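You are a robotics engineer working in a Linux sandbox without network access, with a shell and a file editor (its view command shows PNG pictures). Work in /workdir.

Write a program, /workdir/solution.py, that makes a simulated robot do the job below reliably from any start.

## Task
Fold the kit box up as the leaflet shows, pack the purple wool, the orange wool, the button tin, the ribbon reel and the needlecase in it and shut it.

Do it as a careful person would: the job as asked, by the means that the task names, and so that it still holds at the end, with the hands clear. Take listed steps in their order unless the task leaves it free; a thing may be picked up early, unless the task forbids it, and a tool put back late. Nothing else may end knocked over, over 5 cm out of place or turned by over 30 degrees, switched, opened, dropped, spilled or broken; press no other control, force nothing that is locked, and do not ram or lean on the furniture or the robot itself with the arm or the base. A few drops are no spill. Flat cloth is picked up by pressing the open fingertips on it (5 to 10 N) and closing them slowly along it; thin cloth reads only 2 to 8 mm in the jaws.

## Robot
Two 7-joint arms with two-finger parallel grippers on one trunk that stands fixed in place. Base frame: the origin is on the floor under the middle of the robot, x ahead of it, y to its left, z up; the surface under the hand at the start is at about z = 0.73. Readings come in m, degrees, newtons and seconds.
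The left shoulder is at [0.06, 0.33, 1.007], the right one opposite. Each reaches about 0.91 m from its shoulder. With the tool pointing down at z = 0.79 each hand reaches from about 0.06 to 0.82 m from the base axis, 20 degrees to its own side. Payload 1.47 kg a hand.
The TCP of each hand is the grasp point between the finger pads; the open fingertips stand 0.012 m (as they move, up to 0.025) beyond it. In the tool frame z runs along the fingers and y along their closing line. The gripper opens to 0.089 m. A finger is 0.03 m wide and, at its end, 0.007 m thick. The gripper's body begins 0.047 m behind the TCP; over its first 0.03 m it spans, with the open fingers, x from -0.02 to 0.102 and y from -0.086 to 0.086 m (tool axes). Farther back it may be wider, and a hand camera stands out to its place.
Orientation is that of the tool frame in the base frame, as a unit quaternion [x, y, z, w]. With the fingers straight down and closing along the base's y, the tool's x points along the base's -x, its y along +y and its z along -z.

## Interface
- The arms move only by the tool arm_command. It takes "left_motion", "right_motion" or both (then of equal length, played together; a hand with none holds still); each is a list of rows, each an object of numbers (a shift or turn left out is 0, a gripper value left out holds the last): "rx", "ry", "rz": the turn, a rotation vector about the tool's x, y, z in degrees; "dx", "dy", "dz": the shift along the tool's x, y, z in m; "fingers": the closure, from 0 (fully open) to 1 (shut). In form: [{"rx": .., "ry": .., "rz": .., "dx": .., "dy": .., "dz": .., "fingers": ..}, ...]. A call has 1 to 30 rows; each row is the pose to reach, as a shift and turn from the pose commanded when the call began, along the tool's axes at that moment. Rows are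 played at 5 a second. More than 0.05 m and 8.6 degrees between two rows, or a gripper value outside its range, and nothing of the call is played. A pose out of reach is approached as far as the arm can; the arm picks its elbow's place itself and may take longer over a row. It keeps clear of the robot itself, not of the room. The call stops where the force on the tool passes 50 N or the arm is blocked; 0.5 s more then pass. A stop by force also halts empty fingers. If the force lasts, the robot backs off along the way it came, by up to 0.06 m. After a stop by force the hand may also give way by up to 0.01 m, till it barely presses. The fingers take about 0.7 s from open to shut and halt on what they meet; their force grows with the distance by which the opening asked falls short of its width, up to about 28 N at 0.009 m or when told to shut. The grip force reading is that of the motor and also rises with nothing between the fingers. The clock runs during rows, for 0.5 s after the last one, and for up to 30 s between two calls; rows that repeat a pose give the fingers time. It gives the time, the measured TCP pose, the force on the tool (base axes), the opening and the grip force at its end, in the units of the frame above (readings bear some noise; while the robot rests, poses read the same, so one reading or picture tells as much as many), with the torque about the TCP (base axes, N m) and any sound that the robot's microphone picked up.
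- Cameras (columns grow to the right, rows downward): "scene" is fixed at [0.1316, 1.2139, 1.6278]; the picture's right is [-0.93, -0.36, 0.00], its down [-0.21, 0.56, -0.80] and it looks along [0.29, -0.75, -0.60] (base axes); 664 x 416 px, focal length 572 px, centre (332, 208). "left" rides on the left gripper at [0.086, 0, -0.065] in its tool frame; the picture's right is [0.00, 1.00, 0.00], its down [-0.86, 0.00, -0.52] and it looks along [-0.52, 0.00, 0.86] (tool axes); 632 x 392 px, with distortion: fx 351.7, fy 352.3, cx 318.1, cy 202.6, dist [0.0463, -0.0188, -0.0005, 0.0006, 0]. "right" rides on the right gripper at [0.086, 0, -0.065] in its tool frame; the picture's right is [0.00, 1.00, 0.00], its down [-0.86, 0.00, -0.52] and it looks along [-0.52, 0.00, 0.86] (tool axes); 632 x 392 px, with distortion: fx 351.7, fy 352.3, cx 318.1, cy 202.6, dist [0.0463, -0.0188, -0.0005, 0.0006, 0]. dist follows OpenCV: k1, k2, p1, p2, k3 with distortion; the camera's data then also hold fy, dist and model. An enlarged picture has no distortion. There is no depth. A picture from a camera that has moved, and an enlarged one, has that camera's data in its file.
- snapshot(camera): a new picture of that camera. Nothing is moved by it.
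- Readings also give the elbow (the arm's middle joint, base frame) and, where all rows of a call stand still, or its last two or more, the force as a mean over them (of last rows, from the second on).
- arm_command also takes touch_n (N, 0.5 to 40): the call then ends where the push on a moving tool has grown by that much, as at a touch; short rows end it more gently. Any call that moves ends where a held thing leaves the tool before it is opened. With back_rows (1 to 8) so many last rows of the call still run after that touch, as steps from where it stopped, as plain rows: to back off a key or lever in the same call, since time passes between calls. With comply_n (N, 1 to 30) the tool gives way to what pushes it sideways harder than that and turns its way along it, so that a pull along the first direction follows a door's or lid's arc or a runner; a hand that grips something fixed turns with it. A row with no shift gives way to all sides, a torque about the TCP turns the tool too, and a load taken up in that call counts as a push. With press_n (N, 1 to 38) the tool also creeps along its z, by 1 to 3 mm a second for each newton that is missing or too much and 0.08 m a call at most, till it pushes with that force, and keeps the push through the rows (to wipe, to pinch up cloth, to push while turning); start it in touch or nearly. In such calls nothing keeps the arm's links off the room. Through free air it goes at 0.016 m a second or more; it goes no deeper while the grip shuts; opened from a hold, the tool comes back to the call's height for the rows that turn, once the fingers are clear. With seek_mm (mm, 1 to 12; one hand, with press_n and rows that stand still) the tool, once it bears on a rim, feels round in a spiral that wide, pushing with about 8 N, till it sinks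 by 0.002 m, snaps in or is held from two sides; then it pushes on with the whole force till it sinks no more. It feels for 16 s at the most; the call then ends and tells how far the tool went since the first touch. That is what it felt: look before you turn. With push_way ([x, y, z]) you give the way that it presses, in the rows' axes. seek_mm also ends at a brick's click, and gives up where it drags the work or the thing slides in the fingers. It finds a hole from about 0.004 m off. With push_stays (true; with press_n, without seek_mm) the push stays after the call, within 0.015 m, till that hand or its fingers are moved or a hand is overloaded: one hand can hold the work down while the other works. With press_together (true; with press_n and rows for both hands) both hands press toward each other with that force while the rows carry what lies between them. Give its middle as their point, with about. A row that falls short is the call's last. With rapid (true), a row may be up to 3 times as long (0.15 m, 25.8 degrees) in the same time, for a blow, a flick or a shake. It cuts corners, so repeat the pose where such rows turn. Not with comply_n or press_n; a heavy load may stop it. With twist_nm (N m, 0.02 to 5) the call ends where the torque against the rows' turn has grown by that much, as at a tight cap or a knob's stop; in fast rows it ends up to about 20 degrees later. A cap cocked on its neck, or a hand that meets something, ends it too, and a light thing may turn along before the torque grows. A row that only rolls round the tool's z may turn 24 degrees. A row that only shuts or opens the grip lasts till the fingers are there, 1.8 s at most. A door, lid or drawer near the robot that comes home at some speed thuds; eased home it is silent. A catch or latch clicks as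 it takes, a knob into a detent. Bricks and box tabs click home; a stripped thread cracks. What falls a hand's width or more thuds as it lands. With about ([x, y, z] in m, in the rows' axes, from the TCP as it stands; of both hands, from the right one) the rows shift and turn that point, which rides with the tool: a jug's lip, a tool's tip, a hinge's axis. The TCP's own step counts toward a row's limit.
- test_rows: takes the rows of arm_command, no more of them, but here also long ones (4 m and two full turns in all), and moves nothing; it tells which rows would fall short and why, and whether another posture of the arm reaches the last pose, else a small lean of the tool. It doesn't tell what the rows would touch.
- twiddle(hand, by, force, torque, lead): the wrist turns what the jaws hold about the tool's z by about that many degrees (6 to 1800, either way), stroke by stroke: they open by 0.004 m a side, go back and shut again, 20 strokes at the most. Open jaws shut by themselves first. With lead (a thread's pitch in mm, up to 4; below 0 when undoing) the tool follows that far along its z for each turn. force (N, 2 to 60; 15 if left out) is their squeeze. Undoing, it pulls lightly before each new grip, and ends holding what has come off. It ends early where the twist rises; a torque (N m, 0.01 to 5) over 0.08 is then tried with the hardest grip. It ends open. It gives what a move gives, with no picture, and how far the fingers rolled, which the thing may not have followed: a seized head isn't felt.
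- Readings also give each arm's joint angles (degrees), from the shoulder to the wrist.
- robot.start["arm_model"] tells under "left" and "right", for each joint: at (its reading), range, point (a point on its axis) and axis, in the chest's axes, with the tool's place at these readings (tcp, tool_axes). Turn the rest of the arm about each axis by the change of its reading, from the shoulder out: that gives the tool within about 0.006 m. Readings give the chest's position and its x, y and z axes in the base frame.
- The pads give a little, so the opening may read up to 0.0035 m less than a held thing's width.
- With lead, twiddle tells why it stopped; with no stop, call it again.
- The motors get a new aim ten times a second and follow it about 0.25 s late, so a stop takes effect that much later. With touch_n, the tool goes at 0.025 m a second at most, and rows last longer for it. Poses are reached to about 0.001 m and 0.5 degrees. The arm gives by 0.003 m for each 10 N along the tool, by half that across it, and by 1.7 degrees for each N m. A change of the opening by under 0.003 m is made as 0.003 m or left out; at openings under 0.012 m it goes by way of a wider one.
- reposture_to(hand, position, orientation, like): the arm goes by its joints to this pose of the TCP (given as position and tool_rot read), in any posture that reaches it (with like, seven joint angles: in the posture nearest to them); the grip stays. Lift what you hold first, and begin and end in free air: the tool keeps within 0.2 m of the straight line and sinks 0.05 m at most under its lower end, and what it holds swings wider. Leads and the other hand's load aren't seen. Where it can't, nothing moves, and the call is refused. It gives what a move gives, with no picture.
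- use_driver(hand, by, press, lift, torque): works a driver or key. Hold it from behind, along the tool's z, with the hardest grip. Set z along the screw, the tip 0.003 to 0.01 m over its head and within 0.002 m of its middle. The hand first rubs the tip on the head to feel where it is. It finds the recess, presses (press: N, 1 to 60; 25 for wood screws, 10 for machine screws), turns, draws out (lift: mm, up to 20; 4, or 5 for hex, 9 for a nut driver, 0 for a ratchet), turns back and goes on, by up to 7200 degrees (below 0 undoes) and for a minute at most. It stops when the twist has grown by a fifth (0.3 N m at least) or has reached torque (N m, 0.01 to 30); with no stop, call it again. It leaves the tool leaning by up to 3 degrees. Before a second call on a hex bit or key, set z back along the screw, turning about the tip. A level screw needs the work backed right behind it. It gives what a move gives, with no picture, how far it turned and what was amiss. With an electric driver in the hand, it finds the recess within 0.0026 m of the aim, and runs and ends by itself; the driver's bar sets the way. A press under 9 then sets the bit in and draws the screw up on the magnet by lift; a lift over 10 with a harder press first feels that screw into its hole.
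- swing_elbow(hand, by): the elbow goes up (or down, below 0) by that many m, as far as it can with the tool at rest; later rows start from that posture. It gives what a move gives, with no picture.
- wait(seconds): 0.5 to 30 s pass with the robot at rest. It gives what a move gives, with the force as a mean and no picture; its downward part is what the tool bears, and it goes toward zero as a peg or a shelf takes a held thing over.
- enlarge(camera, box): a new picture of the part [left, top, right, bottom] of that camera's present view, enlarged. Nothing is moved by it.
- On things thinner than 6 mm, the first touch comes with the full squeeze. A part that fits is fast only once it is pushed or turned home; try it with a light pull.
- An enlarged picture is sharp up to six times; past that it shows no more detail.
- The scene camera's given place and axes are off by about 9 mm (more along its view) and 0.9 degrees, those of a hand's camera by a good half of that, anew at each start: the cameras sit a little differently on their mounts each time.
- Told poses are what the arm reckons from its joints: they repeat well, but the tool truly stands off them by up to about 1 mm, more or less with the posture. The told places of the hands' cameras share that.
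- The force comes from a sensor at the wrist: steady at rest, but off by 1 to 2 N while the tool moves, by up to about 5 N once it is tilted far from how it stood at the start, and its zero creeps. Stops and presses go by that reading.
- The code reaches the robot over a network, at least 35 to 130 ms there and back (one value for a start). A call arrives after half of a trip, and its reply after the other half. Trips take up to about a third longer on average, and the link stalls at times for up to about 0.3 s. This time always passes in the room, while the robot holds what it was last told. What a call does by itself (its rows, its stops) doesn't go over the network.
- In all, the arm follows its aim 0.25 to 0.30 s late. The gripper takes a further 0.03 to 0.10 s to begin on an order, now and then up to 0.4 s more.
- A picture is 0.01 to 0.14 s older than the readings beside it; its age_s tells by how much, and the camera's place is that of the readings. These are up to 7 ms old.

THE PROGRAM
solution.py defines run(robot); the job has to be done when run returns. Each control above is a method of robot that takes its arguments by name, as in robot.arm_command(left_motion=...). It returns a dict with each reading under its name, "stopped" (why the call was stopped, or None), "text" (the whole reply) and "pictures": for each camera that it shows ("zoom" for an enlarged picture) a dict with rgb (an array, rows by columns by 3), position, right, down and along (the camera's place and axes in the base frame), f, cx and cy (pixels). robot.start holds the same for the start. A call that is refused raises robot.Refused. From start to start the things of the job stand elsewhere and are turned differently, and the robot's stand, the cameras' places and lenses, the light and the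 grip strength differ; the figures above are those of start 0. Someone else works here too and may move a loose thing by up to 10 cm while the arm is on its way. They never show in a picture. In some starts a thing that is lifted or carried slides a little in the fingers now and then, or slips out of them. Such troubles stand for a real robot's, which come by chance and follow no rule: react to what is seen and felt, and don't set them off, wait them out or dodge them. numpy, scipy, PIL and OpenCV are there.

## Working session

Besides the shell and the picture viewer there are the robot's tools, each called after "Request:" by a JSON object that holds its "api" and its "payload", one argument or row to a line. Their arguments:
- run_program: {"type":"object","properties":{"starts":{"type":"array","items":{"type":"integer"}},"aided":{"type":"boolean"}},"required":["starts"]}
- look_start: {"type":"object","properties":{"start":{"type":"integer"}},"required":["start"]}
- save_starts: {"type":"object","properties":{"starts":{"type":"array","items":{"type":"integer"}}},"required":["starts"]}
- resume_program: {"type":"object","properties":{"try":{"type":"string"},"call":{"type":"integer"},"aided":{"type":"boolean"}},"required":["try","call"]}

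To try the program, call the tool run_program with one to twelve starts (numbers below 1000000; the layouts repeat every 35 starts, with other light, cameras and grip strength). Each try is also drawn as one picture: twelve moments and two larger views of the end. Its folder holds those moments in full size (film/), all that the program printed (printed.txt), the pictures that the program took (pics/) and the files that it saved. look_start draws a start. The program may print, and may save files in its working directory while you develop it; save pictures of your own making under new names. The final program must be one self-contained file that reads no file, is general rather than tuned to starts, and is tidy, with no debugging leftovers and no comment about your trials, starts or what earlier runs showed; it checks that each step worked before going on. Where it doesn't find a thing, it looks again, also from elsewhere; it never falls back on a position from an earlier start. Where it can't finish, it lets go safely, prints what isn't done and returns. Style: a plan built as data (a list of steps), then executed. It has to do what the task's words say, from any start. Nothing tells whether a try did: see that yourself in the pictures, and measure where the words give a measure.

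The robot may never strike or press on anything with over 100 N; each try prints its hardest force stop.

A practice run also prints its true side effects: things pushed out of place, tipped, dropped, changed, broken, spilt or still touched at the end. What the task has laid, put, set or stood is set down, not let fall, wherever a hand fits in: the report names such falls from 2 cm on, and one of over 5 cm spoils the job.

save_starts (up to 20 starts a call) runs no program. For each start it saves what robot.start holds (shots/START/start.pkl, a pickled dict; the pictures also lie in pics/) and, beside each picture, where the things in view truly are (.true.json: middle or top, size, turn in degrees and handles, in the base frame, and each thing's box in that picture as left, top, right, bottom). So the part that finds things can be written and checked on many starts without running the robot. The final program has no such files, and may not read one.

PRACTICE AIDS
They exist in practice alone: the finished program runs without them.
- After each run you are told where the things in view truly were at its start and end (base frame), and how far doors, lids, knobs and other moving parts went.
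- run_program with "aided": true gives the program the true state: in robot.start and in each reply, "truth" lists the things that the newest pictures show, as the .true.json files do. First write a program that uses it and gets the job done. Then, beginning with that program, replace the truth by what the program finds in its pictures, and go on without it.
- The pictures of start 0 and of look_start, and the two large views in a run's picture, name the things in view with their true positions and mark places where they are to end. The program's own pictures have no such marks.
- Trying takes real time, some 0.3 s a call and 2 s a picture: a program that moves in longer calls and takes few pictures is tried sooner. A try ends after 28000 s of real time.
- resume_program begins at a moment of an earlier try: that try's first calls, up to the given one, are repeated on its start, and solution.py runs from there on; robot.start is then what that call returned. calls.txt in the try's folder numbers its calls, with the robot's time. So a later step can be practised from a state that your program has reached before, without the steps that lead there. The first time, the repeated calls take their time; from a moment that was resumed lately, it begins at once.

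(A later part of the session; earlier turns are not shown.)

```bash
cd /workdir && cat src/5_fold.py
```

```text
# ---------------------------------------------------------------- folding

BACK_CREASE, FRONT_EDGE = (76.5, CARD / 2), (-79, 0)
SPRUNG = {'back': 52, 'lid': 50, 'flap': 45}


class Crease:
    """Poses in the plane square to a crease: so far out from it and so far up."""

    def __init__(self, box, name, width, camera, opening, berth=0):
        self.box, self.width, self.camera, self.opening, self.berth = box, width, camera, opening, berth
        self.root, self.outward = (vec(*pair, 0) for pair in PANELS[name][1:3])

    def pad(self, out, up, opening=None, lean=0.0, side=1, aside=0.0):
        """Puts the pad of the outer finger there, or with side -1 that of the inner one."""
        opening = opening or self.opening
        return pose(self.box, self.root + self.outward * out + (0, aside, up),
                    tool(self.camera, *self.outward[:2] * lean), opening, self.outward * side, (0, opening / 2))

    def behind(self, angle, lean=0.0):
        """The outer pad on the back of the panel as it stands at that angle.  Once the panel is past upright, the pad
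        moves along it by the berth that keeps this hand clear of the one that holds the box down."""
        out = 0.75 * self.width
        return self.pad(out * cos(angle) + 1.5 * sin(angle), 1.5 + out * sin(angle) - 1.5 * cos(angle), lean=lean,
                        aside=np.interp(angle, (90, 110), (0, self.berth)))


def catch_edge(arms, hand, crease, sink):
    """Slides a finger over the table till its pad presses on the edge of a flat panel.  Gives how far out and up
    of their reckoned places the edge and the table were felt, or None if the finger has slipped over the edge."""
    def pad(out, up):
        return crease.pad(crease.width + out, up, lean=3)

    outward = crease.box.rot.apply(crease.outward)
    if not arms.go(hand, pad(7, -5), step=3, touch=2):
        raise Trouble('the table is not where it should be')
    table = arms.aim[hand].position[2] - pad(7, 0).position[2]
    # The arm gives upward when it pulls toward its shoulder, and downward when it pushes away from it.
    level = table - 2.0 - 0.9 * cos(bearing(outward) - bearing(pad(0, 0).position - SHOULDER[hand]))
    arms.go(hand, pad(6, table - sink), pad(-1, table - sink), pad(-1, table - sink), pad(-1.5, level), step=4)
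    for _ in range(4):
        arms.press(hand, -outward, 11, 6)
        felt, force = (arms.measured(hand).position - pad(-3, level).position) @ outward, arms.force(hand)
        arms.aim[hand] = pad(felt - 5, level)
        if felt < -5:
            arms.go(hand, pad(felt, 7), pad(7, 7), step=10)
            return None
        if force @ outward > 8 and force[2] < 4:
            break
        level += 0.25 * max(force[2] - 2, 0)
        arms.go(hand, pad(felt - 5, level))
    return felt, level


def lift_edge(job, hand, crease, way):
    """Lifts the edge of a panel by the friction of a finger's pad, along a way of (out, up, lean).  If the edge is
    not felt on the table it may stand up already, and the finger takes the same way under it."""
    job.arms.travel(hand, crease.pad(crease.width + 7, 7, lean=3))
    catches = (catch_edge(job.arms, hand, crease, sink) for sink in (0.5, 1.2, 2.0))
    felt, level = next(filter(None, catches), (0, 3))
    job.arms.go(hand, *(crease.pad(out + felt, up + level, lean=lean) for out, up, lean in way), step=10)


def arc(crease):
    """The way of a stiff panel's edge, closing in a little to keep the finger pressing on it."""
    closing = 1.5 + 1.5 * crease.outward[0]
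    radii = {angle: crease.width - 5 - closing * min(angle / 20, 1) for angle in (2, 4.5, 8, 12, 16, *range(20, 66, 5))}
    return [(radius * cos(angle), radius * sin(angle), min(3 + angle, 10)) for angle, radius in radii.items()]


def bend_over(job, hand, crease, angle, lean=0.0, force=None):
    """Bends a lifted panel over so far that it springs back to where it belongs."""
    arms = job.arms
    arms.go(hand, *(crease.behind(a, lean) for a in np.linspace(90, angle, 9)), step=7, dwell=1)
    if force:
        arms.press(hand, crease.box.rot.apply(DOWN - 0.3 * crease.outward), force, 26)
    arms.go(hand, *(crease.behind(a, lean) for a in np.linspace(angle, 80, 6)[1:]),
            crease.pad(20, 45, lean=lean), crease.pad(20, 85, lean=lean), dwell=1)
    arms.sync(hand)


def raise_side(job, side):
    """The first lift sets the crease; the finger then leaves the panel's edge and takes it from underneath."""
    crease = Crease(job.box, ('side', side), 48.5, 90, 80, berth=28)
    round_the_edge = [(0, 42, 3), (22, 58, 3), (56, 34, 3), (56, 10, 3)]
    lift_edge(job, 'left', crease, arc(crease) + round_the_edge + arc(crease)[3:])
    bend_over(job, 'left', crease, 160, force=31)
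    job.folds.update({('side', side): 90, ('ear', side, 1): -37, ('ear', side, -1): -37})
    require(job, ('side', side), 75)


def turn_ear(job, side, end):
    """Sweeps an ear inward with the shut fingertips, well past square."""
    def tips(*places):
        return [pose(job.box, (side * u, end * (73.3 + beyond), height), tool(0, side * lean, 30 * end), 0,
                     (0, -end, 0), (0, 7)) for u, beyond, lean, height in places]

    arms, hand = job.arms, other(job.hold.hand)
    arms.travel(hand, *tips((165, 26, 8, 14)))
    arms.go(hand, *tips((135, 38, 8, 14), (100, 42, 8, 14), (77, 34, 8, 14)), step=14)
    arms.go(hand, *tips((58, 15, 2, 14), (53, -3, -3, 14), (53, -28, -8, 14), (62, -37, -8, 14)), step=12, dwell=16)
    arms.go(hand, *tips((50, -25, -8, 14), (50, -3, -3, 14), (50, 22, 0, 14), (50, 22, 0, 85)), step=20)
    job.folds['ear', side, end] = 86
    require(job, ('ear', side, end), 20)


def raise_front(job):
    """Scoops the front wall up by its far edge and pushes it against the ears; it springs back half way."""
    crease = Crease(job.box, 'front', 102, 0, 80)
    lift_edge(job, 'right', crease, [
        (97, 1.5, 8), (97, 3, 14), (97, 4.5, 21), (96.7, 7, 29), (96.5, 10, 37), (95, 18, 45), (90, 28, 45),
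        (80, 36, 45), (68, 44, 45), (55, 53, 45), (42, 63, 40), (30, 73, 30)])
    job.arms.go('right', crease.pad(16, 84, 50, 15), crease.pad(0, 90, 35, 12), step=8, dwell=4)
    job.arms.go('right', crease.pad(20, 92, 30, 12), crease.pad(60, 105, 30, 20), step=12)
    job.folds.update(front=36, top=16, inner=12)
    job.arms.rise('right', 170)
    require(job, 'front', 22)


def astride_front(job, *places):
    """Poses with a finger on either side of the front wall, each given as (v, height, opening)."""
    return [pose(job.box, (0, v, height), tool(0), opening) for v, height, opening in places]


def roll_inner_wall(job):
    """Rolls the inner wall down with one finger while the other backs the front wall, and squeezes the two together.
    The finger first presses close to the wall's top, so that the outer of the two creases there gives first."""
    arms, crease = job.arms, Crease(job.box, 'front', 102, 0, 45)

    def tip(out, up, lean=45, opening=None):
        return crease.pad(out, up, opening, lean, -1)

    def backed(out, up, lean):
        return tip(out, up, lean, (1.5 - out) / cos(lean))

    arms.travel('right', tip(85, 56), 170)
    arms.go('right', tip(42, 58), tip(15, 66), tip(-4, 66), step=12)
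    creased = job.folds['top'] > 40
    for target in [backed(-17, 58, 32)] if creased else [tip(-9, 61, 42), tip(-11, 56, 42), tip(-12.5, 51, 42)]:
        arms.go('right', target, step=2, dwell=1)
    for place in ((-17, 47, 32), (-23, 42, 24), (-25, 36, 16), (-22, 26.5, 8), (-16, 18, 3)):
        arms.go('right', backed(*place), step=4, turn=4, dwell=1)
    job.folds.update(front=52, top=55, inner=52)
    arms.go('right', *astride_front(job, (-64, 20, 30), (-63.5, 3, 31)), step=4, dwell=2)
    for target in astride_front(job, (-65, 3, 22), (-67, 4, 0), *((v, 8, 0) for v in (-70, -73, -75.5, -78, -80.5))):
        arms.go('right', target, step=3, dwell=3)
        if arms.opening('right') < 11:
            return
    raise Trouble('the inner wall has not come up to the front wall')


def seat_tabs(job, *loosening):
    """Lets the squeezed walls go while bearing down, so that the tabs drop into their slots, and presses them home."""
    arms = job.arms
    for target in astride_front(job, *loosening, (-73, 3, 0), (-73, 3, 13)):
        arms.go('right', target, step=3, dwell=3)
    arms.go('right', *astride_front(job, (-73, 3, 30), (-73, 65, 30), (-73, 62, 0)), dwell=2)
    arms.go('right', *astride_front(job, (-73, 56, 0)), step=3)
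    arms.press('right', DOWN, 24, 12)
    arms.sync('right')
    arms.go('right', *astride_front(job, (-73, 65, 0), (-73, 65, 30)), dwell=2)


def lock_front(job):
    """Tabs that rest beside their slots are loosened by lifting the squeezed walls a little and letting them go."""
    arms = job.arms
    roll_inner_wall(job)
    seat_tabs(job)
    for lift in (8, 9, 11):
        if arms.clicks >= 2 or arms.go('right', *astride_front(job, (-73, 5, 30)), step=5, touch=4):
            break
        seat_tabs(job, (-73, 5, 0), (-73, lift, 0), (-73, lift, 13), (-73, lift, 0))
    arms.rise('right', 130)
    if arms.clicks < 2:
        raise Trouble('the tabs have not clicked home')
    job.folds.update({name: 90 for name in ('front', 'top', 'inner', ('side', 1), ('side', -1), ('ear', 1, -1),
                                            ('ear', -1, -1))})


def tipped(box, start, pivot, angle):
    """A pose turned about a line along u through the pivot (v, z), so that what lies behind the pivot rises."""
    turn, centre = Rotation.from_rotvec(box.rot.apply((angle, 0, 0)), degrees=True), box.out((0, *pivot))
    return Pose(centre + turn.apply(start.position - centre), turn * start.rot, start.opening)


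def raise_back(job):
    """The right hand tilts the tray so that the left one can take the lid by its end and stand the back wall up."""
    arms, box, level, begin = job.arms, job.box, job.arms.aim['right'], job.folds.get('back', 0)
    tilts = np.linspace(max(35 - begin, 0), 0, 8)

    def on_lid(angle, tilt=0, opening=0, v=250):
        flat = pose(box, (0, v, CARD / 2), tool(0, 0, 90), opening)
        return tipped(box, tipped(box, flat, BACK_CREASE, angle), FRONT_EDGE, tilt)

    arms.travel('left', on_lid(begin - 3, tilts[0], 70, 345), 230)
    arms.go('right', *(tipped(box, level, FRONT_EDGE, tilt) for tilt in tilts[::-1]), dwell=2)
    arms.go('left', on_lid(begin - 3, tilts[0], 70), dwell=1)
    arms.go('left', on_lid(begin - 3, tilts[0]), dwell=2)
    if not 1 < arms.opening('left') < 6:
        arms.go('left', on_lid(begin, tilts[0], 70), on_lid(begin, tilts[0], 70, 345))
        arms.go('right', *(tipped(box, level, FRONT_EDGE, tilt) for tilt in tilts), dwell=1)
        raise Trouble('the lid is not in the grip')
    arms.move(left=[on_lid(35 - tilt, tilt) for tilt in tilts],
              right=[tipped(box, level, FRONT_EDGE, tilt) for tilt in tilts], dwell=1)
    arms.go('left', *map(on_lid, range(40, 96, 5)), dwell=2)
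    arms.go('left', *map(on_lid, range(90, 34, -5)), *[on_lid(35, 0, 70)] * 3, on_lid(35, 0, 70, 345), dwell=1)
    job.folds['back'] = 35
    require(job, 'back', 15)


def lay_lid_back(job):
    """Presses the sprung lid down on the table, where its wings and flap can be creased."""
    def on_lid(angle):
        return pose(job.box, (0, 76.5 + 150 * cos(angle) - CARD * sin(angle), CARD + 150 * sin(angle)),
                    tool(90, 0, 25), 0, DOWN, (15, 6))

    job.arms.travel('left', on_lid(50), 200)
    job.arms.go('left', *map(on_lid, range(45, -1, -5)), dwell=20)
    job.arms.go('left', *map(on_lid, range(5, 41, 5)))
    job.folds['back'] = 10
    require(job, 'back', -10, 25)


def fold_wing(job, side):
    crease = Crease(job.box, ('wing', side), 41, 90, 80, berth=12)
    lift_edge(job, 'left', crease, arc(crease))
    bend_over(job, 'left', crease, 184)
    job.folds['wing', side] = 90
    require(job, ('wing', side), 78)


def fold_flap(job):
    crease = Crease(job.box, 'flap', 40.3, 0, 80)
    lift_edge(job, 'left', crease, arc(crease))
    bend_over(job, 'left', Crease(job.box, 'flap', 40.3, 0, 30), 118, lean=15)
    job.folds['flap'] = 54
    require(job, 'flap', 30)


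def stand_lid_up(job):
    """Takes the lid by a wing and stands it up again; it springs back half way."""
    def on_wing(angle, opening, back=0):
        rot = tool(-90, 0, 50 - angle)
        point = vec(92, 76.5 + 125 * cos(angle) - 20 * sin(angle), 1.5 + 125 * sin(angle) + 20 * cos(angle))
        return pose(job.box, point - rot.apply(UP * back), rot, opening)

    arms = job.arms
    arms.travel('left', on_wing(0, 36, 150))
    arms.go('left', on_wing(0, 36))
    arms.go('left', on_wing(0, 0), dwell=1)
    if not 1 < arms.opening('left') < 6:
        raise Trouble('the wing is not in the grip')
    arms.go('left', *(on_wing(angle, 0) for angle in (*range(6, 91, 6), 94)), dwell=14)
    arms.go('left', *(on_wing(angle, 0) for angle in range(86, 49, -6)), dwell=1)
    arms.go('left', on_wing(50, 30), on_wing(50, 30), on_wing(50, 30, 120), dwell=1)
    job.folds['back'] = 39
    require(job, 'back', 22)


def shut(job):
    """The left hand pushes the lid over and holds it while the right one tucks its flap in behind the front wall."""
    arms = job.arms
    look_at_box(job)
    box = job.box

    def behind_lid(back, lid, out, lean, opening=0):
        angle = back + lid
        point = (0, 76.5 + 49.1 * cos(back) + out * cos(angle) + 1.5 * sin(angle),
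                 1.5 + 49.1 * sin(back) + out * sin(angle) - 1.5 * cos(angle))
        touching = 7 if angle + lean < 180 else 0 if opening else -7
        return pose(box, point, tool(0, 0, lean), opening, (0, -1, 0), (0, opening / 2 + touching))

    def astride(ajar, opening=80, back=0):
        lean = ajar + np.degrees(np.arcsin((11.7 * cos(ajar) - 2 * sin(ajar)) / opening))
        point = (0, 78.5 + back, 40.4 - min(back / 3, 10))
        return pose(box, point, tool(0, 0, lean), opening, (0, 1, 0), (0, opening / 2))

    def in_front(v, height, lean):
        return pose(box, (0, v, height), tool(-90, 0, -lean), 0, (0, 1, 0), (15, 7))

    def on_flap(ajar, flap, deeper, lean):
        angle = flap - ajar
        return in_front(76.5 - 143.1 * cos(ajar) - 26 * cos(angle) - 1.5 * sin(angle) + deeper,
                        50.6 + 143.1 * sin(ajar) - 26 * sin(angle) + 1.5 * cos(angle), lean)

    if job.folds.get('lid', 0) > 20:
        way = [astride(37, 86, back) for back in (170, 110, 80, 50, 25, 0)]
    else:
        way = [pose(box, (0, v, height), tool(0, 0, 50)) for v, height in ((320, 70), (300, 45))]
        way += [behind_lid(back, 0, 120, 50) for back in range(20, 91, 10)]
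        way += [behind_lid(90, *at) for at in ((10, 100, 50), (22, 85, 48), (35, 80, 45), (48, 80, 36))]
    arms.travel('left', way[0], 230)
    pin(job, 'right', pose(box, (0, -77.5, 52), tool(-90, 0, -20), 0, (0, 1, 0), (9, 0)), 18)
    arms.go('left', *way[1:], step=20, dwell=1)
    if not way[-1].opening:
        arms.go('left', *(behind_lid(90, *at) for at in ((48, 80, 32, 30), (52, 80, 30, 60), (58, 80, 27, 86))),
                dwell=1)
    arms.go('left', astride(30, 86), astride(30), step=6, turn=3, dwell=1)
    job.folds.update(SPRUNG)
    unpin(job, 'right')
    arms.go('right', raised(arms.aim['right'], 3), in_front(-112, 62, 20), in_front(-112, 125, 12),
            on_flap(30, 35, 0, 8))
    arms.move(left=[astride(24)], right=[on_flap(24, 45, 0, 8)], step=6, dwell=1)
    arms.go('right', *(on_flap(24, *at) for at in ((60, 0, 8), (75, 1, 6), (90, 3, 4), (105, 5, 2), (114, 7, 1))),
            step=3, dwell=1)
    arms.move(left=[astride(ajar) for ajar in (20, 16, 12)],
              right=[on_flap(ajar, 90 + ajar, 7, 1) for ajar in (20, 16, 12)], step=2, dwell=1)
    arms.go('right', in_front(-80, 60, 1), in_front(-110, 90, 10), step=8)
    arms.go('left', astride(6), astride(-1), step=4, turn=1.5, dwell=10)
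    arms.go('left', astride(4), astride(10, 88), step=4, turn=2, dwell=1)
    arms.rise('left', 130)
    arms.travel('left', PARKED['left'])
    if not is_shut(job):
        job.folds.update(SPRUNG)
        raise Trouble('the lid has not stayed shut')


def is_shut(job):
    """Whether the lid lies level in a new picture and hides all that is packed."""
    job.folds.update(back=90, lid=90, flap=90)
    with suppress(Trouble):
        shot = look_at_box(job)
        showing = sum(packed(job, name, shot) for name in THINGS)
        return showing < 2 and likeliest_fold(shot, job.box, job.folds, 'lid') >= 80
    return False


def park(job):
    for hand in HANDS:
        job.arms.travel(hand, PARKED[hand])


# ---------------------------------------------------------------- the plan

Step = namedtuple('Step', 'what hold action arguments', defaults=[()])
SIDES = (('right', 1), ('left', -1))
PLAN = [
    Step('find the flat box', None, find_blank),
    Step('measure the blank where it lies', None, calibrate, [FIRST_VIEWS]),
    Step('make room for folding', None, make_room),
    Step('lay the blank square', None, square_blank),
    Step('measure the blank at the work place', None, calibrate, [FULL_VIEWS]),
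    *(Step(f'raise the {name} side', BASE_BY_RIGHT, raise_side, [side]) for name, side in SIDES),
    *(Step(f'turn in the {name} front ear', BASE_BY_LEFT, turn_ear, [side, -1]) for name, side in SIDES),
    Step('raise the front wall', BASE_BY_LEFT, raise_front),
    Step('roll the front wall over and lock it', BASE_BY_LEFT, lock_front),
    *(Step(f'turn in the {name} back ear', FRONT_WALL, turn_ear, [side, 1]) for name, side in SIDES),
    Step('raise the back wall', FRONT_WALL, raise_back),
    Step('lay the lid back', FRONT_WALL, lay_lid_back),
    *(Step(f'fold the {name} wing', LID, fold_wing, [side]) for name, side in SIDES),
    Step('fold the flap', LID, fold_flap),
    Step('stand the lid up again', TRAY, stand_lid_up),
    *(Step(f'pack the {name}', None, pack, [name]) for name in THINGS),
    Step('see that all is packed', None, check_contents),
    Step('shut the lid', None, shut),
    Step('take the hands clear', None, park),
]
ATTEMPTS = 5


def let_go(job):
    """Sets down what is carried and brings both hands up clear of the box, the steadying one last."""
    arms = job.arms
    if job.carried:
        with suppress(Trouble):
            put_back(job)
        job.carried = None
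    for hand in HANDS if job.hold and job.hold.hand == 'right' else HANDS[::-1]:
        with suppress(Trouble):
            if job.hold and hand == job.hold.hand:
                take_hold(job, None)
            arms.sync(hand)
            arms.fingers(hand, min(max(arms.aim[hand].opening, arms.opening(hand) + 10), WIDEST))
            arms.rise(hand, 200)


def carry_out(job, step):
    for _ in range(ATTEMPTS):
        try:
            take_hold(job, step.hold)
            step.action(job, *step.arguments)
            return True
        except Trouble as trouble:
            print(f'{step.what}: {trouble}')
            let_go(job)
    return False


def run(robot):
    job = Job(robot)
    for number, step in enumerate(PLAN):
        if not carry_out(job, step):
            print('Not done:', '; '.join(step.what for step in PLAN[number:]))
            return
    print('The box is folded, packed and shut.')
```

```bash
cd /workdir && cat src/3_arms.py; cat dev.py
```

```text
# ---------------------------------------------------------------- moving

Pose = namedtuple('Pose', 'position rot opening')
ROOM = Frame(0, 0, 0)
DOWN = -UP
WIDEST = 88.5
EASY_STRETCH = 630


def tool(camera, lean_u=0.0, lean_v=0.0):
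    """The tool pointing down, with its camera on the side of that bearing and its top leaning toward +u and +v."""
    return Rotation.from_rotvec([-lean_v, lean_u, 0], degrees=True) * spin(camera) * Rotation.from_quat([1, 0, 0, 0])


def reaching(camera, lean):
    """The tool pointing down and out along the camera's bearing."""
    return tool(camera, -lean * cos(camera), -lean * sin(camera))


def pose(frame, point, rot, opening=0.0, way=UP, out=(0, 0)):
    """Brings the fingertips to a point: their middle, or the place that lies by out (tool x, y) toward way."""
    offset = np.sign(np.round(rot.inv().apply(vec(*way))[:2], 3)) * out
    beyond = np.sqrt(55 ** 2 - (opening / 2 - 9) ** 2) - 30
    return Pose(frame.out(point - rot.apply([*offset, beyond])), frame.rot * rot, opening)


def view(frame, spot, rot, distance, opening=WIDEST):
    """Puts the hand's camera that far from a spot, with the spot a little above the middle of its picture."""
    eye = distance * vec(-sin(25), 0, cos(25)) + (86, 0, -65)
    return Pose(frame.out(vec(*spot, 0) - rot.apply(eye)), frame.rot * rot, opening)


def raised(start, height):
    return start._replace(position=start.position + UP * height)


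def turn_between(first, second):
    return np.degrees((first.inv() * second).magnitude())


def stretch(hand, target):
    """How far the arm has to reach out to its wrist."""
    along = target.rot.apply(UP)
    wrist = target.position - 247 * along - SHOULDER[hand]
    return np.hypot(np.linalg.norm(np.cross(wrist, along)) - 76, wrist @ along)


def aloft(hand, start, height):
    """The pose raised to at least that height over the table, and drawn in if the arm would be stretched there."""
    target = raised(start, max(0.0, TABLE + height - start.position[2]))
    inward = (SHOULDER[hand] - target.position) * (1, 1, 0)
    inward *= 1.2 * max(0.0, stretch(hand, target) - EASY_STRETCH) / np.linalg.norm(inward)
    return target._replace(position=target.position + inward)


class Arms:
    """Moves the hands through poses given in the room, and keeps the newest readings."""

    def __init__(self, robot):
        self.robot, self.reply, self.aim, self.clicks = robot, robot.start, {}, 0
        self.mounts = {hand: np.zeros(6) for hand in HANDS}
        for hand in HANDS:
            self.aim[hand] = self.measured(hand)._replace(opening=min(self.opening(hand), WIDEST))

    def call(self, control, **arguments):
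        try:
            return getattr(self.robot, control)(**arguments)
        except self.robot.Refused as refusal:
            raise Trouble(f'the robot refused: {refusal}') from refusal

    def measured(self, hand):
        return Pose(vec(*self.reply[hand + '_position']) * 1000, Rotation.from_quat(self.reply[hand + '_tool_rot']),
                    self.opening(hand))

    def opening(self, hand):
        return self.reply[hand + '_opening'] * 1000

    def force(self, hand):
        return vec(*self.reply.get(hand + '_mean force', self.reply[hand + '_contact_force']))

    def sync(self, hand):
        """Takes the measured pose for the commanded one, as it is in free air and after a stop."""
        self.aim[hand] = self.measured(hand)._replace(opening=self.aim[hand].opening)

    def look(self, hand):
        return Shot(self.call('snapshot', camera=hand)['pictures'][hand], self.mounts[hand])

    def row(self, hand, target):
        start = self.aim[hand]
        shift = start.rot.inv().apply(target.position - start.position) / 1000
        turn = (start.rot.inv() * target.rot).as_rotvec(degrees=True)
        closure = max(0.0, 1 - (target.opening + 0.4) / 88.9) if target.opening > 0 else 1.0
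        return dict(zip(('dx', 'dy', 'dz', 'rx', 'ry', 'rz', 'fingers'), map(float, (*shift, *turn, closure))))

    def play(self, paths, **options):
        """Plays one pose a row.  Gives whether the move ended at a touch."""
        done, total = 0, min(map(len, paths.values()))
        while done < total:
            self.reply = self.call('arm_command', **options, **{
                hand + '_motion': [self.row(hand, target) for target in path[done:done + 30]]
                for hand, path in paths.items()})
            stopped = self.reply['stopped']
            self.clicks += ''.join(re.findall('heard.*', self.reply['text'])).count('click')
            played = re.search(r'row (\d+)', stopped or '')
            done = min(done + (int(played.group(1)) if played else 30), total)
            for hand, path in paths.items():
                self.aim[hand] = path[done - 1]
                if stopped or 'out of reach' in self.reply['text']:
                    self.sync(hand)
            if 'out of reach' in self.reply['text']:
                raise Trouble('a pose is out of reach')
            if stopped and 'left the tool' in stopped:
                self.move(**{hand: [path[done - 1]] for hand, path in paths.items()})
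            elif stopped and 'touch_n' in options:
                return True
            elif stopped:
                raise Trouble(stopped)
        return False

    def move(self, step=30.0, turn=8.0, dwell=0, touch=None, **routes):
        """Takes the named hands through their lists of poses together, in rows of at most step and turn."""
        paths = {hand: [self.aim[hand]] for hand in routes}
        for targets in zip(*routes.values()):
            legs = [(paths[hand], paths[hand][-1], target) for hand, target in zip(routes, targets)]
            count = max(int(np.ceil(need - 1e-6)) for _, a, b in legs for need in (
                1, np.linalg.norm(b.position - a.position) / step, turn_between(a.rot, b.rot) / turn,
                abs(b.opening - a.opening) / 30))
            for path, a, b in legs:
                path += [Pose(a.position + (b.position - a.position) * share,
                              a.rot * Rotation.from_rotvec((a.rot.inv() * b.rot).as_rotvec() * share),
                              a.opening + (b.opening - a.opening) * share)
                         for share in np.linspace(0, 1, count + 1)[1:]]
        return self.play({hand: path[1:] + path[-1:] * dwell for hand, path in paths.items()},
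                         **({'touch_n': touch} if touch else {}))

    def go(self, hand, *route, **manner):
        return self.move(**manner, **{hand: route})

    def fingers(self, hand, opening, dwell=2):
        self.go(hand, self.aim[hand]._replace(opening=opening), dwell=dwell)

    def press(self, hand, way, force, rows, **options):
        """Creeps along a way in the room till the hand pushes with that force.  The aim does not follow the creep."""
        push_way = self.aim[hand].rot.inv().apply(way / np.linalg.norm(way))
        self.play({hand: [self.aim[hand]] * rows}, press_n=force, push_way=push_way.tolist(), **options)

    def rise(self, hand, height):
        """Goes up till the TCP is at least that far over the table."""
        if self.aim[hand].position[2] < TABLE + height - 1:
            self.go(hand, aloft(hand, self.aim[hand], height), step=45, dwell=1)
            self.sync(hand)

    def swing(self, hand, target, height):
        """Goes high over a pose by the joints, ending with the elbow up.  Where no way is found, it only rises."""
        heading = bearing(target.position - SHOULDER[hand]) * (1 if hand == 'right' else -1)
        self.rise(hand, height)
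        for end in (aloft(hand, target, height), aloft(hand, target, height + 80)):
            with suppress(Trouble):
                self.reply = self.call('reposture_to', hand=hand, position=(end.position / 1000).tolist(),
                                       orientation=end.rot.as_quat().tolist(), like=[heading, 20, 0, 85, 0, 60, 0])
                break
        self.sync(hand)

    def travel(self, hand, target, height=130.0):
        """Goes to a pose by way of free air, at least that far over the table."""
        if turn_between(self.aim[hand].rot, target.rot) > 50:
            self.swing(hand, target, max(height, 230.0))
        self.rise(hand, height)
        self.go(hand, raised(target, max(0.0, TABLE + height - target.position[2])), target, step=45)


# ================================================================ development overlay
import builtins, inspect, pickle, base64, traceback, time
_log = open('log.txt', 'w'); _det = open('detail.txt', 'w')
D = dict(n=0, truth={}, cur={}, old={}, job=None, t=0, states=[], shots=[])
def print(*a):
    builtins.print(f"[{D['t']:.0f} #{D['n']}]", *a, file=_log, flush=True); builtins.print('   >>', *a, file=_det, flush=True)
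_NM = {'front wall': 'front', 'wall top': 'top', 'inner wall': 'inner', 'back wall': 'back', 'lid': 'lid', 'lid flap': 'flap'}
for _w, _s in (('left', -1), ('right', 1)):
    _NM.update({_w + ' side': ('side', _s), _w + ' lid wing': ('wing', _s), _w + ' front ear': ('ear', _s, -1), _w + ' back ear': ('ear', _s, 1)})
def _short(k): return k[:3] if isinstance(k, str) else k[0][0] + ''.join('+' if x > 0 else '-' for x in k[1:])
def _tf(name):
    t = D['truth'].get(name)
    return t and Frame(*np.array(t['centre'][:2]) * 1000, t['yaw'])
def _tfolds(src='truth'): return {_NM[n[8:]]: t['now'] for n, t in D[src].items() if n[8:] in _NM}
def _err(F, name='kit box', span=360):
    G = _tf(name)
    return '' if not G or not F else 'err(%.1f %.1f %.1f)' % (*G.into(F.origin)[:2], wrap(F.yaw - G.yaw, span))
def _note(r):
    if r.get('truth') is not None:
        D['cur'] = {t['name']: t for t in r['truth']}; D['truth'].update(D['cur'])
    D['t'] = r.get('time_s', D['t'])
_call = Arms.call
def _logged(self, control, **kw):
    r = _call(self, control, **kw); D['n'] += 1; _note(r)
    who = [f for f in inspect.stack(0)[1:9] if f.function not in ('play', 'move', 'go', '<dictcomp>', '_logged', '_recorded', 'call', 'carry_out', 'run', '_carry', '_run') and f.filename == __file__ if True]
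    B = D['job'].box if D['job'] and D['job'].box else ROOM
    o = f"#{D['n']} {D['t']:.1f} " + '<'.join(f'{f.function}:{f.lineno}' for f in who[:2])
    if control not in ('snapshot', 'enlarge'):
        for h in HANDS:
            f = B.rot.inv().apply(r.get(h + '_mean force', r[h + '_contact_force']))
            if np.linalg.norm(f) > 1.2: o += f" {h[0].upper()}(%.0f %.0f %.0f)" % tuple(f)
            if h + '_motion' in kw: o += f" w{r[h + '_opening'] * 1000:.1f}"
    for f in who:
        L = f.frame.f_locals
        if f.function == 'catch_edge' and 'table' in L:
            d = np.array(r[L['hand'] + '_position']) * 1000 - L['pad'](0, L['table']).position
            o += ' @%.1f,%.1f T%.1f' % (d @ L['outward'], d[2], L['table'])
    for k, v in _tfolds('cur').items():
        if abs(v - D['old'].get(k, 0)) > 1.5: o += f' {_short(k)}={v:.0f}'; D['old'][k] = v
    for k in ('kit box', *THINGS):
        t = D['cur'].get(k)
        if t:
            now = np.r_[np.array(t['centre']) * 1000, t['yaw'], t['tilt']]
            if np.abs(now - D['old'].get(k, now + 9)).max() > 1.5:
                D['old'][k] = now; G = _tf('kit box')
                p = G.into(now[:3]) if k != 'kit box' and G and np.linalg.norm(G.origin - now[:3]) < 130 else now[:3] - (0, 0, TABLE)
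                o += f' {k[:3].upper()}[%.0f %.0f %.0f y%.0f t%.0f]' % (*p, *now[3:])
    if r.get('stopped'): o += ' STOP ' + r['stopped'][11:75]
    o += ''.join(' ' + l[:150] for l in r.get('text', '').split('\n') if 'heard' in l or 'out of reach' in l)
    builtins.print(o, file=_det, flush=True)
    if control == 'snapshot' and D['job']:
        j = D['job']; fr = lambda F: F and (*F.origin[:2], F.yaw)
        D['shots'].append(dict(n=D['n'], hand=kw['camera'], who=[f.function for f in who], box=fr(j.box), folds=dict(j.folds), mount=self.mounts[kw['camera']].copy(),
                               truth=dict(D['truth']), cur=list(D['cur']), tfolds=_tfolds(), things={k: fr(v) for k, v in j.things.items()}, step=D.get('step')))
        pickle.dump(D['shots'], open('shots.pkl', 'wb'))
    return r
Arms.call = _logged
_fit = fit
def fit(shots, frame, folds, *a, **k):
    out = _fit(shots, frame, folds, *a, **k)
    D['fits'] = D.get('fits', []) + ['%s %d/%d' % (_err(out[0]), out[2], out[3])]
    if inspect.stack(0)[1].function != '<genexpr>': print('  fit %.0f %.0f %.1f' % (*out[0].origin[:2], out[0].yaw), D['fits'][-1])
    return out
_likeliest = likeliest_fold
def likeliest_fold(shot, frame, folds, name, *a):
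    x = _likeliest(shot, frame, folds, name, *a); t = _tfolds().get(name)
    print('  fold', name, x, 'true', t)
    return t if TRUE_FOLDS and t is not None else x
_find = find_thing
def find_thing(shot, name, middle, half, *a):
    F = _find(shot, name, middle, half, *a)
    if half < 200 or not F: print('  thing', name, F and np.round([*F.origin[:2], F.yaw]), _err(F, name, 180))
    return F
_recognise = recognise
def recognise(job, shot):
    folds = job.folds
    ok = _recognise(job, shot); G = _tf('kit box')
    print('  box %.0f %.0f %.1f' % (*job.box.origin[:2], job.box.yaw), ok, *D['fits'][-2:])
    if TRUE_BOX and G and not (ok and job.box.near(G, 4, 2)):
        print('  ** box replaced by the truth'); job.box = G; job.folds = {**folds, **{k: v for k, v in _tfolds().items() if k in folds}}; return True
    return ok
_HOLDS = [None, BASE_BY_RIGHT, BASE_BY_LEFT, FRONT_WALL, LID, TRAY]
_carry = carry_out
def carry_out(job, step):
    fr = lambda F: F and (*F.origin[:2], F.yaw); D['step'] = step.what
    D['states'].append(dict(what=step.what, n=D['n'], box=fr(job.box), folds=dict(job.folds), things={k: fr(v) for k, v in job.things.items()},
        hold=[i for i, h in enumerate(_HOLDS) if h is job.hold][0], mounts={h: m.copy() for h, m in job.arms.mounts.items()},
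        aim={h: (p.position, p.rot.as_quat(), p.opening) for h, p in job.arms.aim.items()}, truth=dict(D['truth']),
        extra={k: v for k, v in vars(job).items() if k not in ('arms', 'box', 'folds', 'things', 'hold', 'carried') and not isinstance(v, (Frame, Grasp))}))
    pickle.dump(D['states'], open('states.pkl', 'wb'))
    if UNTIL and UNTIL in step.what: raise SystemExit
    print('==', step.what, '(cpu %.0f)' % time.process_time())
    return _carry(job, step)
_Job = Job
def Job(robot):
    job = D['job'] = _Job(robot); _note(robot.start)
    if STATE:
        s = pickle.loads(base64.b64decode(STATE)); D['n'] = s['n']; D['truth'] = {**s['truth'], **D['truth']}
        job.box = s['box'] and Frame(*s['box']); job.folds = s['folds']; job.things = {k: Frame(*v) for k, v in s['things'].items()}; job.hold = _HOLDS[s['hold']]
        vars(job).update(s['extra'])
        for h in HANDS:
            job.arms.mounts[h][:] = s['mounts'][h]; p, q, w = s['aim'][h]; job.arms.aim[h] = Pose(p, Rotation.from_quat(q), w)
        del PLAN[:[x.what for x in PLAN].index(s['what'])]
    return job
_run = run
def run(robot):
    try: _run(robot)
    except SystemExit: pass
    except Exception: print(traceback.format_exc()[-900:])
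    print('end', ' '.join(f'{_short(k)}={v:.0f}' for k, v in _tfolds().items()))
_play = Arms.play
def _recorded(self, paths, **o):
    pk = lambda p: (p.position, p.rot.as_quat(), p.opening)
    before = {h: pk(self.measured(h)) for h in HANDS}
    try: return _play(self, paths, **o)
    finally:
        who = [f.function for f in inspect.stack(0)[1:7] if f.function not in ('move', 'go', 'carry_out', '_run', 'run')]
        D.setdefault('paths', []).append(dict(n=D['n'], step=D.get('step'), who=who, before=before, paths={h: [pk(p) for p in v] for h, v in paths.items()}, touch='touch_n' in o,
            after={h: pk(self.measured(h)) for h in HANDS}, q={h: self.reply[h + '_joint angles'] for h in HANDS}))
        pickle.dump(D['paths'], open('paths.pkl', 'wb'))
Arms.play = _recorded
```

```bash
cd /workdir && cat src/4_job.py
```

```text
# ---------------------------------------------------------------- keeping track

WORK = Frame(480, 168, -4)
PARKED = {'left': pose(ROOM, (380, 420, 260), tool(0), WIDEST), 'right': pose(ROOM, (420, -200, 260), tool(0), WIDEST)}

# The hand that steadies the box: where it presses and how hard (None: it grips), and how the other one looks on.
Hold = namedtuple('Hold', 'hand spot rot force watch')
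BASE_BY_RIGHT = Hold('right', (0, -53), tool(-90, 0, -30), 35, ((0, 30), 90))
BASE_BY_LEFT = Hold('left', (0, 50), tool(90, 0, 25), 30, ((0, -50), -90))
FRONT_WALL = Hold('right', (0, -73), tool(0), None, ((0, 90), 90))
LID = Hold('right', (0, 154), tool(-90, 0, -30), 35, ((0, 200), 90))
TRAY = Hold('right', (-35, -15), tool(-90, 0, -30), 25, ((0, 125), 90))
FROM_THE_FRONT = ((0, 10), -90)


class Job:
    """The arms, and what is known of the box and the things."""

    def __init__(self, robot):
        self.arms, self.box, self.hold, self.carried = Arms(robot), None, None, None
        self.folds, self.things = {}, {}


def other(hand):
    return 'left' if hand == 'right' else 'right'


def free_hand(job):
    """The hand that can look at the box, with the spot to look at and its camera's bearing."""
    return (other(job.hold.hand), *job.hold.watch) if job.hold else ('right', *FROM_THE_FRONT)


def clearance(job):
    """A height at which a hand passes over the box."""
    return 130 if job.folds.get('back', 0) < 10 else 230


def recognise(job, shot):
    """Takes the box's place from a picture, seeking it also round about.  Gives whether it was seen."""
    guesses = (job.box, search(shot, job.box, job.folds, 140, range(-45, 46, 3)))
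    fits = [fit([shot], guess, job.folds, dict.fromkeys(job.folds, 4.0)) for guess in guesses]
    box, folds, agreeing, visible = max(fits, key=lambda result: 3 * result[2] - result[3])
    if agreeing < max(250, 0.3 * visible):
        return False
    job.box, job.folds = box, folds
    return True


def look_at_box(job):
    """Measures the box's place, from one side after another till a picture agrees.  Gives that picture."""
    hand, spot, camera = free_hand(job)
    for swing, distance in ((0, 330), (-50 if camera > 0 else 50, 380), (0, 450)):
        job.arms.travel(hand, view(job.box, spot, tool(camera + swing), distance), clearance(job))
        shot = job.arms.look(hand)
        if recognise(job, shot):
            return shot
    raise Trouble('the box is not to be seen')


def require(job, crease, least, most=180):
    """Checks in a new picture that a crease has stayed bent by an angle within these bounds."""
    shot = look_at_box(job)
    angle = likeliest_fold(shot, job.box, job.folds, crease)
    if not least <= angle <= most:
        job.folds[crease] = angle
        raise Trouble(f'the crease stands at {angle:.0f} degrees')


def pin(job, hand, contact, force):
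    """Sets the shut fingertips down on the box and leaves them pressing."""
    job.arms.travel(hand, raised(contact, 7))
    job.arms.go(hand, raised(contact, -2), step=2, dwell=1)
    job.arms.press(hand, DOWN, force, 9, push_stays=True, comply_n=1)
    job.arms.sync(hand)
    if job.arms.force(hand)[2] < force / 2:
        raise Trouble('the box is not held down')


def unpin(job, hand):
    job.arms.sync(hand)
    job.arms.press(hand, DOWN, 1, 6, comply_n=1)
    job.arms.sync(hand)


def take_hold(job, hold):
    """Steadies the box in the given way, or leaves it free."""
    arms = job.arms
    if job.hold is hold:
        return
    if job.hold:
        hand, force, job.hold = job.hold.hand, job.hold.force, None
        if force:
            unpin(job, hand)
        else:
            arms.fingers(hand, 30)
        arms.rise(hand, 130)
    if hold:
        spot, camera = hold.watch
        arms.travel(other(hold.hand), view(job.box, spot, tool(camera), 330), clearance(job))
        if hold.force:
            pin(job, hold.hand, pose(job.box, (*hold.spot, CARD), hold.rot, 0, DOWN, (15, 6)), hold.force)
        else:
            arms.travel(hold.hand, pose(job.box, (*hold.spot, 22), hold.rot, 30))
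            arms.go(hold.hand, pose(job.box, (*hold.spot, 22), hold.rot), dwell=2)
        job.hold, expected = hold, job.box
        if not hold.force and not 7 < arms.opening(hold.hand) < 13:
            raise Trouble('the front wall is not in the grip')
        look_at_box(job)
        if not job.box.near(expected, 15, 6):
            raise Trouble('the box has moved')


# ---------------------------------------------------------------- the things

TABLE_VIEWS = [view(ROOM, spot, reaching(camera, 25), distance) for spot, camera, distance in (
    ((630, -80), 80, 500), ((740, -200), 45, 480), ((770, -120), 0, 480), ((560, -120), 0, 520),
    ((520, 120), 45, 480), ((400, -100), 45, 480))]
SLOTS = {'purple wool': (-46, -26), 'orange wool': (9, -26), 'button tin': (21, 38), 'ribbon reel': (-42, 37),
         'needlecase': (56, -18.5)}
Grasp = namedtuple('Grasp', 'camera lean width')


def survey(job, names):
    """Finds the named things, from one view after another.  Gives the pictures."""
    shots, missing = [], set(names)
    for target in TABLE_VIEWS:
        job.arms.travel('right', target, clearance(job))
        shots.append(job.arms.look('right'))
        for name in list(missing):
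            place = find_thing(shots[-1], name, (620, -30), 400)
            if place:
                job.things[name] = place
                missing.remove(name)
        if not missing:
            return shots
    raise Trouble(f'not found: {", ".join(missing)}')


def grip_pose(place, grasp):
    """The fingers round a thing, their lowest corner just over the table.  The grasp goes by the thing's heading."""
    beyond = 0.22 * grasp.lean
    return pose(place, (beyond * cos(grasp.camera), beyond * sin(grasp.camera), 4 + 15 * sin(grasp.lean)),
                reaching(grasp.camera, grasp.lean), grasp.width)


def off_wall(job, points):
    """How far outside the tray's walls the points lie."""
    u, v, _ = job.box.into(points).T
    return np.maximum(abs(u) - 97, abs(v) - 76)


def crowded(job, name, grasp):
    """Whether an open finger would come down on another thing or on a wall of the box."""
    spread = min(grasp.width + 28, WIDEST) / 2 + 5
    fingers = job.things[name].out(spin(grasp.camera).apply(
        [(x, y, 0) for x in (-15, 0, 15) for y in (-spread, spread)]))
    neighbours = np.vstack([footprint(each, place) for each, place in job.things.items() if each != name])
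    return np.linalg.norm(fingers[:, None] - neighbours, axis=2).min() < 9 or (abs(off_wall(job, fingers)) < 12).any()


def choose_grasp(job, name):
    """The plainest grasp that is in reach and has room: upright and across the thing, if that can be."""
    place, (length, width) = job.things[name], THINGS[name][:2]
    outward = bearing(place.origin - SHOULDER['right']) - place.yaw
    if length == width:
        ways = [(abs(askew) / 10, outward + askew, width) for askew in range(-75, 91, 15)]
    else:
        ways = [(abs(askew), askew, width) for askew in range(-30, 31, 10)] + [(length - 25, 90, length)]
    options = []
    for cost, camera, span in ways:
        for lean in (0, 15, 25, 35, 45, 55):
            usual = outward if lean else -10 - place.yaw
            grasp = Grasp(usual + wrap(camera - usual, 180), lean, span)
            strain = max(0.0, stretch('right', raised(grip_pose(place, grasp), 30)) - EASY_STRETCH + 8)
            options.append((cost + lean + 8 * strain + 100 * crowded(job, name, grasp), grasp))
    return min(options)[1]


def approach(job, name):
    """Brings the right hand close before a thing, measures where it lies now and gives the grasp for it."""
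    for _ in range(4):
        before, grasp = job.things[name], choose_grasp(job, name)
        target = grip_pose(before, grasp)
        job.arms.travel('right', Pose(target.position - target.rot.apply(UP * 110), target.rot, WIDEST), 100)
        place = find_thing(job.arms.look('right'), name, before.origin, 150)
        if not place:
            survey(job, [name])
            continue
        job.things[name] = Frame(*place.origin[:2], before.yaw + wrap(place.yaw - before.yaw, 180))
        if job.things[name].near(before, 25, 15):
            return grasp
    raise Trouble(f'the {name} is not to be seen')


def check_grip(job):
    name, grasp = job.carried
    if not grasp.width - 6 < job.arms.opening('right') < grasp.width + 9:
        raise Trouble(f'the {name} is not in the grip')


def pick_up(job, name, grasp):
    arms, opened = job.arms, grip_pose(job.things[name], grasp)._replace(opening=min(grasp.width + 28, WIDEST))
    arms.go('right', raised(opened, 55), step=45)
    if arms.go('right', opened, step=5, touch=4):
        raise Trouble(f'the fingers met something beside the {name}')
    arms.fingers('right', grasp.width - 10)
    job.carried = name, grasp
    check_grip(job)
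    carry(job, raised(opened, 26), step=9)


def carry(job, *route, step=25):
    for target in route:
        job.arms.go('right', target._replace(opening=job.arms.aim['right'].opening), step=step)
        check_grip(job)


def set_down(job, target, spread):
    """Lowers the held thing till it bears, and lets go."""
    arms = job.arms
    touched = arms.go('right', raised(target, -6)._replace(opening=arms.aim['right'].opening), step=4, touch=3)
    if not touched or arms.aim['right'].position[2] > target.position[2] + 22:
        raise Trouble(f'the {job.carried[0]} found no rest')
    arms.fingers('right', min(arms.opening('right') + spread, WIDEST))
    job.carried = None
    arms.rise('right', 130)


def put_back(job):
    """Returns a thing that is still in the fingers to where it was taken from."""
    arms, (name, grasp) = job.arms, job.carried
    target = grip_pose(job.things[name], grasp)._replace(opening=arms.aim['right'].opening)
    arms.sync('right')
    if arms.opening('right') > target.opening + 3:
        if np.linalg.norm((arms.aim['right'].position - target.position)[:2]) > 5:
            arms.travel('right', raised(target, 26), 90)
        set_down(job, target, 20)


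def in_the_way(job, points, margin=0):
    """For each point, whether a thing that lay there would be met by the box or by the hands at work on it."""
    def within(frame, half, front):
        u, v, _ = frame.into(points).T
        return (np.abs(u) < half + margin) & (front - margin < v) & (v < 360 + margin)

    if job.folds:
        zones = [(job.box, 180, -170)]
    else:
        zones = [(WORK, 235, -170), (WORK, 150, -250)]
        zones += [(frame, *zone) for frame in slide(job.box, WORK) for zone in ((195, -190), (150, -230))]
    return np.any([within(*zone) for zone in zones], 0)


def put_aside(job, name, shots):
    """Moves a thing to the nearest spot that the pictures show bare and that is out of the way and in easy reach."""
    grasp = approach(job, name)
    place, spots = job.things[name], grid((480, -120), 240, 10, 0).reshape(-1, 3)
    distance = np.linalg.norm((spots - SHOULDER['right'])[:, :2], axis=1)
    free = np.any([bare_table(shot, spots, 42) for shot in shots], 0) & ~in_the_way(job, spots, 10)
    free &= (300 + 4 * grasp.lean < distance) & (distance < 680)
    for neighbour in set(job.things) - {name}:
        free &= np.linalg.norm(spots - job.things[neighbour].origin, axis=1) > 85
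    if not free.any():
        raise Trouble(f'there is no room to put the {name} aside')
    spot = min(spots[free], key=lambda spot: np.linalg.norm(spot - place.origin))
    swing = bearing(spot - SHOULDER['right']) - bearing(place.origin - SHOULDER['right'])
    goal = Frame(*spot[:2], place.yaw + swing)
    pick_up(job, name, grasp)
    target = grip_pose(goal, grasp)
    if job.folds and off_wall(job, np.linspace(place.origin, goal.origin)).min() < 30:
        carry(job, raised(job.arms.aim['right'], 40), raised(target, 66))
    carry(job, raised(target, 26))
    set_down(job, target, 20)
    job.things[name] = Frame(*spot[:2], goal.yaw if THINGS[name][0] > THINGS[name][1] else 0)


def make_room(job):
    job.arms.travel('left', PARKED['left'])
    for _ in range(len(THINGS) + 2):
        shots = survey(job, THINGS)
        obstacles = [name for name, place in job.things.items() if in_the_way(job, place.origin[None])[0]]
        if not obstacles:
            return
        put_aside(job, min(obstacles, key=lambda name: job.things[name].origin[1]), shots)
    raise Trouble('things still lie in the way')


def packed(job, name, shot):
    """Whether a picture shows a thing in the box, clear of the strips that the lid's wings and flap will need."""
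    place = find_thing(shot, name, job.box.origin, 150, CARD)
    if not place:
        return False
    job.things[name] = place
    u, v, _ = job.box.into(footprint(name, place)).T
    return abs(u).max() < 88 and -64 < v.min() and v.max() < 74


def pack(job, name):
    def over_box(spot, height):
        return pose(job.box, (*spot, 4 + height), tool(-90), grasp.width)

    job.arms.travel('left', PARKED['left'], clearance(job))
    if packed(job, name, look_at_box(job)):
        return
    grasp = approach(job, name)
    if packed(job, name, job.arms.look('right')):
        return
    if grasp.lean or grasp.width != THINGS[name][1]:
        put_aside(job, name, survey(job, [name]))
        grasp = approach(job, name)
    pick_up(job, name, grasp)
    u, v, _ = job.box.into(job.things[name].origin)
    if v > -135:
        carry(job, raised(job.arms.aim['right'], 40), over_box(np.clip((u, v), -150, 150), 66))
    else:
        carry(job, over_box((SLOTS[name][0], -135), 26), over_box((SLOTS[name][0], -135), 64))
    carry(job, over_box(SLOTS[name], 64))
    set_down(job, over_box(SLOTS[name], CARD), 6)
    job.things[name] = Frame(*job.box.out((*SLOTS[name], 0))[:2], job.box.yaw + 90)
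    if not packed(job, name, look_at_box(job)):
        raise Trouble(f'the {name} does not lie well in the box')


def check_contents(job):
    shot = look_at_box(job)
    for name in [name for name in THINGS if not packed(job, name, shot)]:
        pack(job, name)


# ---------------------------------------------------------------- the flat blank

# Each notch: its tip, and the outward normals of its two edges.
NOTCHES = {'right': ((-93.3, -133.2), ((0, -1), (-1, 0))), 'left': ((99.6, 129.2), ((0, 1), (0.743, -0.669)))}
# Each view: the v of the spot looked at, the camera's bearing and the lean.
FIRST_VIEWS = {'left': ((150, 0, 25), (-20, 0, 25), (64, -90, 15), (64, 90, 0))}
FULL_VIEWS = {'right': ((-50, -94, 0), (-100, 0, 25), (20, 80, 30)),
              'left': ((64, -90, 20), (190, 0, 25), (-60, 0, 25), (30, 86, 0))}


def find_blank(job):
    job.arms.travel('right', PARKED['right'])
    first = job.box.out((0, 64, 0))[:2] if job.box else (540, 240)
    for spot, camera in ((first, 0), ((600, 280), -60), ((450, 150), 0), ((560, 380), 0)):
        job.arms.travel('left', view(ROOM, spot, reaching(camera, 25), 480))
        shot = job.arms.look('left')
        guess = search(shot, Frame(*spot, 0), {}, 240, range(-180, 180, 4))
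        box, _, agreeing, _ = fit([shot], guess, {})
        if agreeing > 600:
            job.box = box
            return
    raise Trouble('the flat box is not to be seen')


def slide(start, goal):
    """The places by which the blank slides to the goal, turning about its middle."""
    middle, turn = vec(0, 64, 0), wrap(goal.yaw - start.yaw)
    shift = goal.out(middle) - start.out(middle)
    for share in np.linspace(0, 1, int(max(np.linalg.norm(shift) / 10, abs(turn) / 3)) + 2):
        yaw = start.yaw + turn * share
        yield Frame(*(start.out(middle) + shift * min(1.0, 1.5 * share) - spin(yaw).apply(middle))[:2], yaw)


def peg(frame, notch, rot, lean, slack):
    """The leaning, shut fingertips on the table in a notch of the blank, that far from both its edges."""
    apex, normals = notch
    along, across = (frame.rot.inv().apply(rot.apply(axis))[:2] for axis in ((1, 0, 0), (0, 1, 0)))
    corners = np.array([along / cos(lean) * run + across * side for side in (-7, 7)
                        for run in (CARD * cos(lean) / sin(lean), -CARD * sin(lean) / cos(lean))])
    point = np.linalg.solve(normals, normals @ apex + slack - (corners @ normals.T).min(0))
    return pose(ROOM, frame.out((*point, 0)) - ROOM.origin, rot, 0, DOWN, (15, 0))


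def cage(hand, frames, notch):
    """The poses by which a fingertip enters a notch and goes with it, pressing lightly and leaning as suits the arm."""
    def way(first, last, lean):
        rots = [reaching(camera, lean) for camera in np.linspace(first, last, len(frames))]
        return [peg(frames[0], notch, rots[0], lean, 8)] + [
            peg(frame, notch, rot, lean, -1.5) for frame, rot in zip(frames, rots)]

    def strain(way):
        stretches = [stretch(hand, target) for target in way]
        return max(0.0, max(stretches) - EASY_STRETCH + 15) + max(0.0, 330 - min(stretches))

    outward = bearing(frames[0].out((*notch[0], 0)) - SHOULDER[hand])
    choices = [(outward, outward, 35), (outward, outward, 48)] if hand == 'right' else [
        (-90, -90, 35), (-60, -75, 35), (-115, -90, 35), (-30, -60, 35), (-140, -90, 35), (0, -45, 35)]
    return min((way(*choice) for choice in choices), key=strain)


def slide_blank(job):
    """Slides the blank to the work place between two fingertips, set into opposite notches of its edge."""
    arms, frames, side, ways = job.arms, list(slide(job.box, WORK)), 1 if wrap(job.box.yaw) > -20 else -1, {}
    for hand, notch in NOTCHES.items():
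        way = cage(hand, frames, [np.multiply(part, (side, 1)) for part in notch])
        arms.travel(hand, raised(way[0], 9), 100)
        arms.go(hand, raised(way[0], -6), step=3, touch=2)
        level = min(arms.aim[hand].position[2] - way[0].position[2], 1.0)
        ways[hand] = [raised(target, level - 1.5) for target in way]
    arms.move(step=8, dwell=1, **ways)
    arms.move(step=20, **{hand: [raised(way[-1], 8), raised(way[-1], 60)] for hand, way in ways.items()})
    job.box = WORK


def square_blank(job):
    for _ in range(4):
        find_blank(job)
        if job.box.near(WORK, 12, 3):
            return
        slide_blank(job)
    raise Trouble('the blank does not lie square')


def calibrate(job, views):
    """Measures the blank from several sides, and with it how the hands' cameras sit on their mounts."""
    shots = []
    for hand in views:
        job.arms.travel(other(hand), PARKED[other(hand)])
        for v, camera, lean in views[hand]:
            job.arms.travel(hand, view(ROOM, job.box.out((0, v, 0))[:2], reaching(camera, lean), 330))
            shots.append(job.arms.look(hand))
    job.box, _, agreeing, visible = fit(shots, job.box, {}, mounts=[job.arms.mounts[hand] for hand in views])
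    if agreeing < 0.6 * visible:
        find_blank(job)
        raise Trouble('the pictures of the blank disagree')
```

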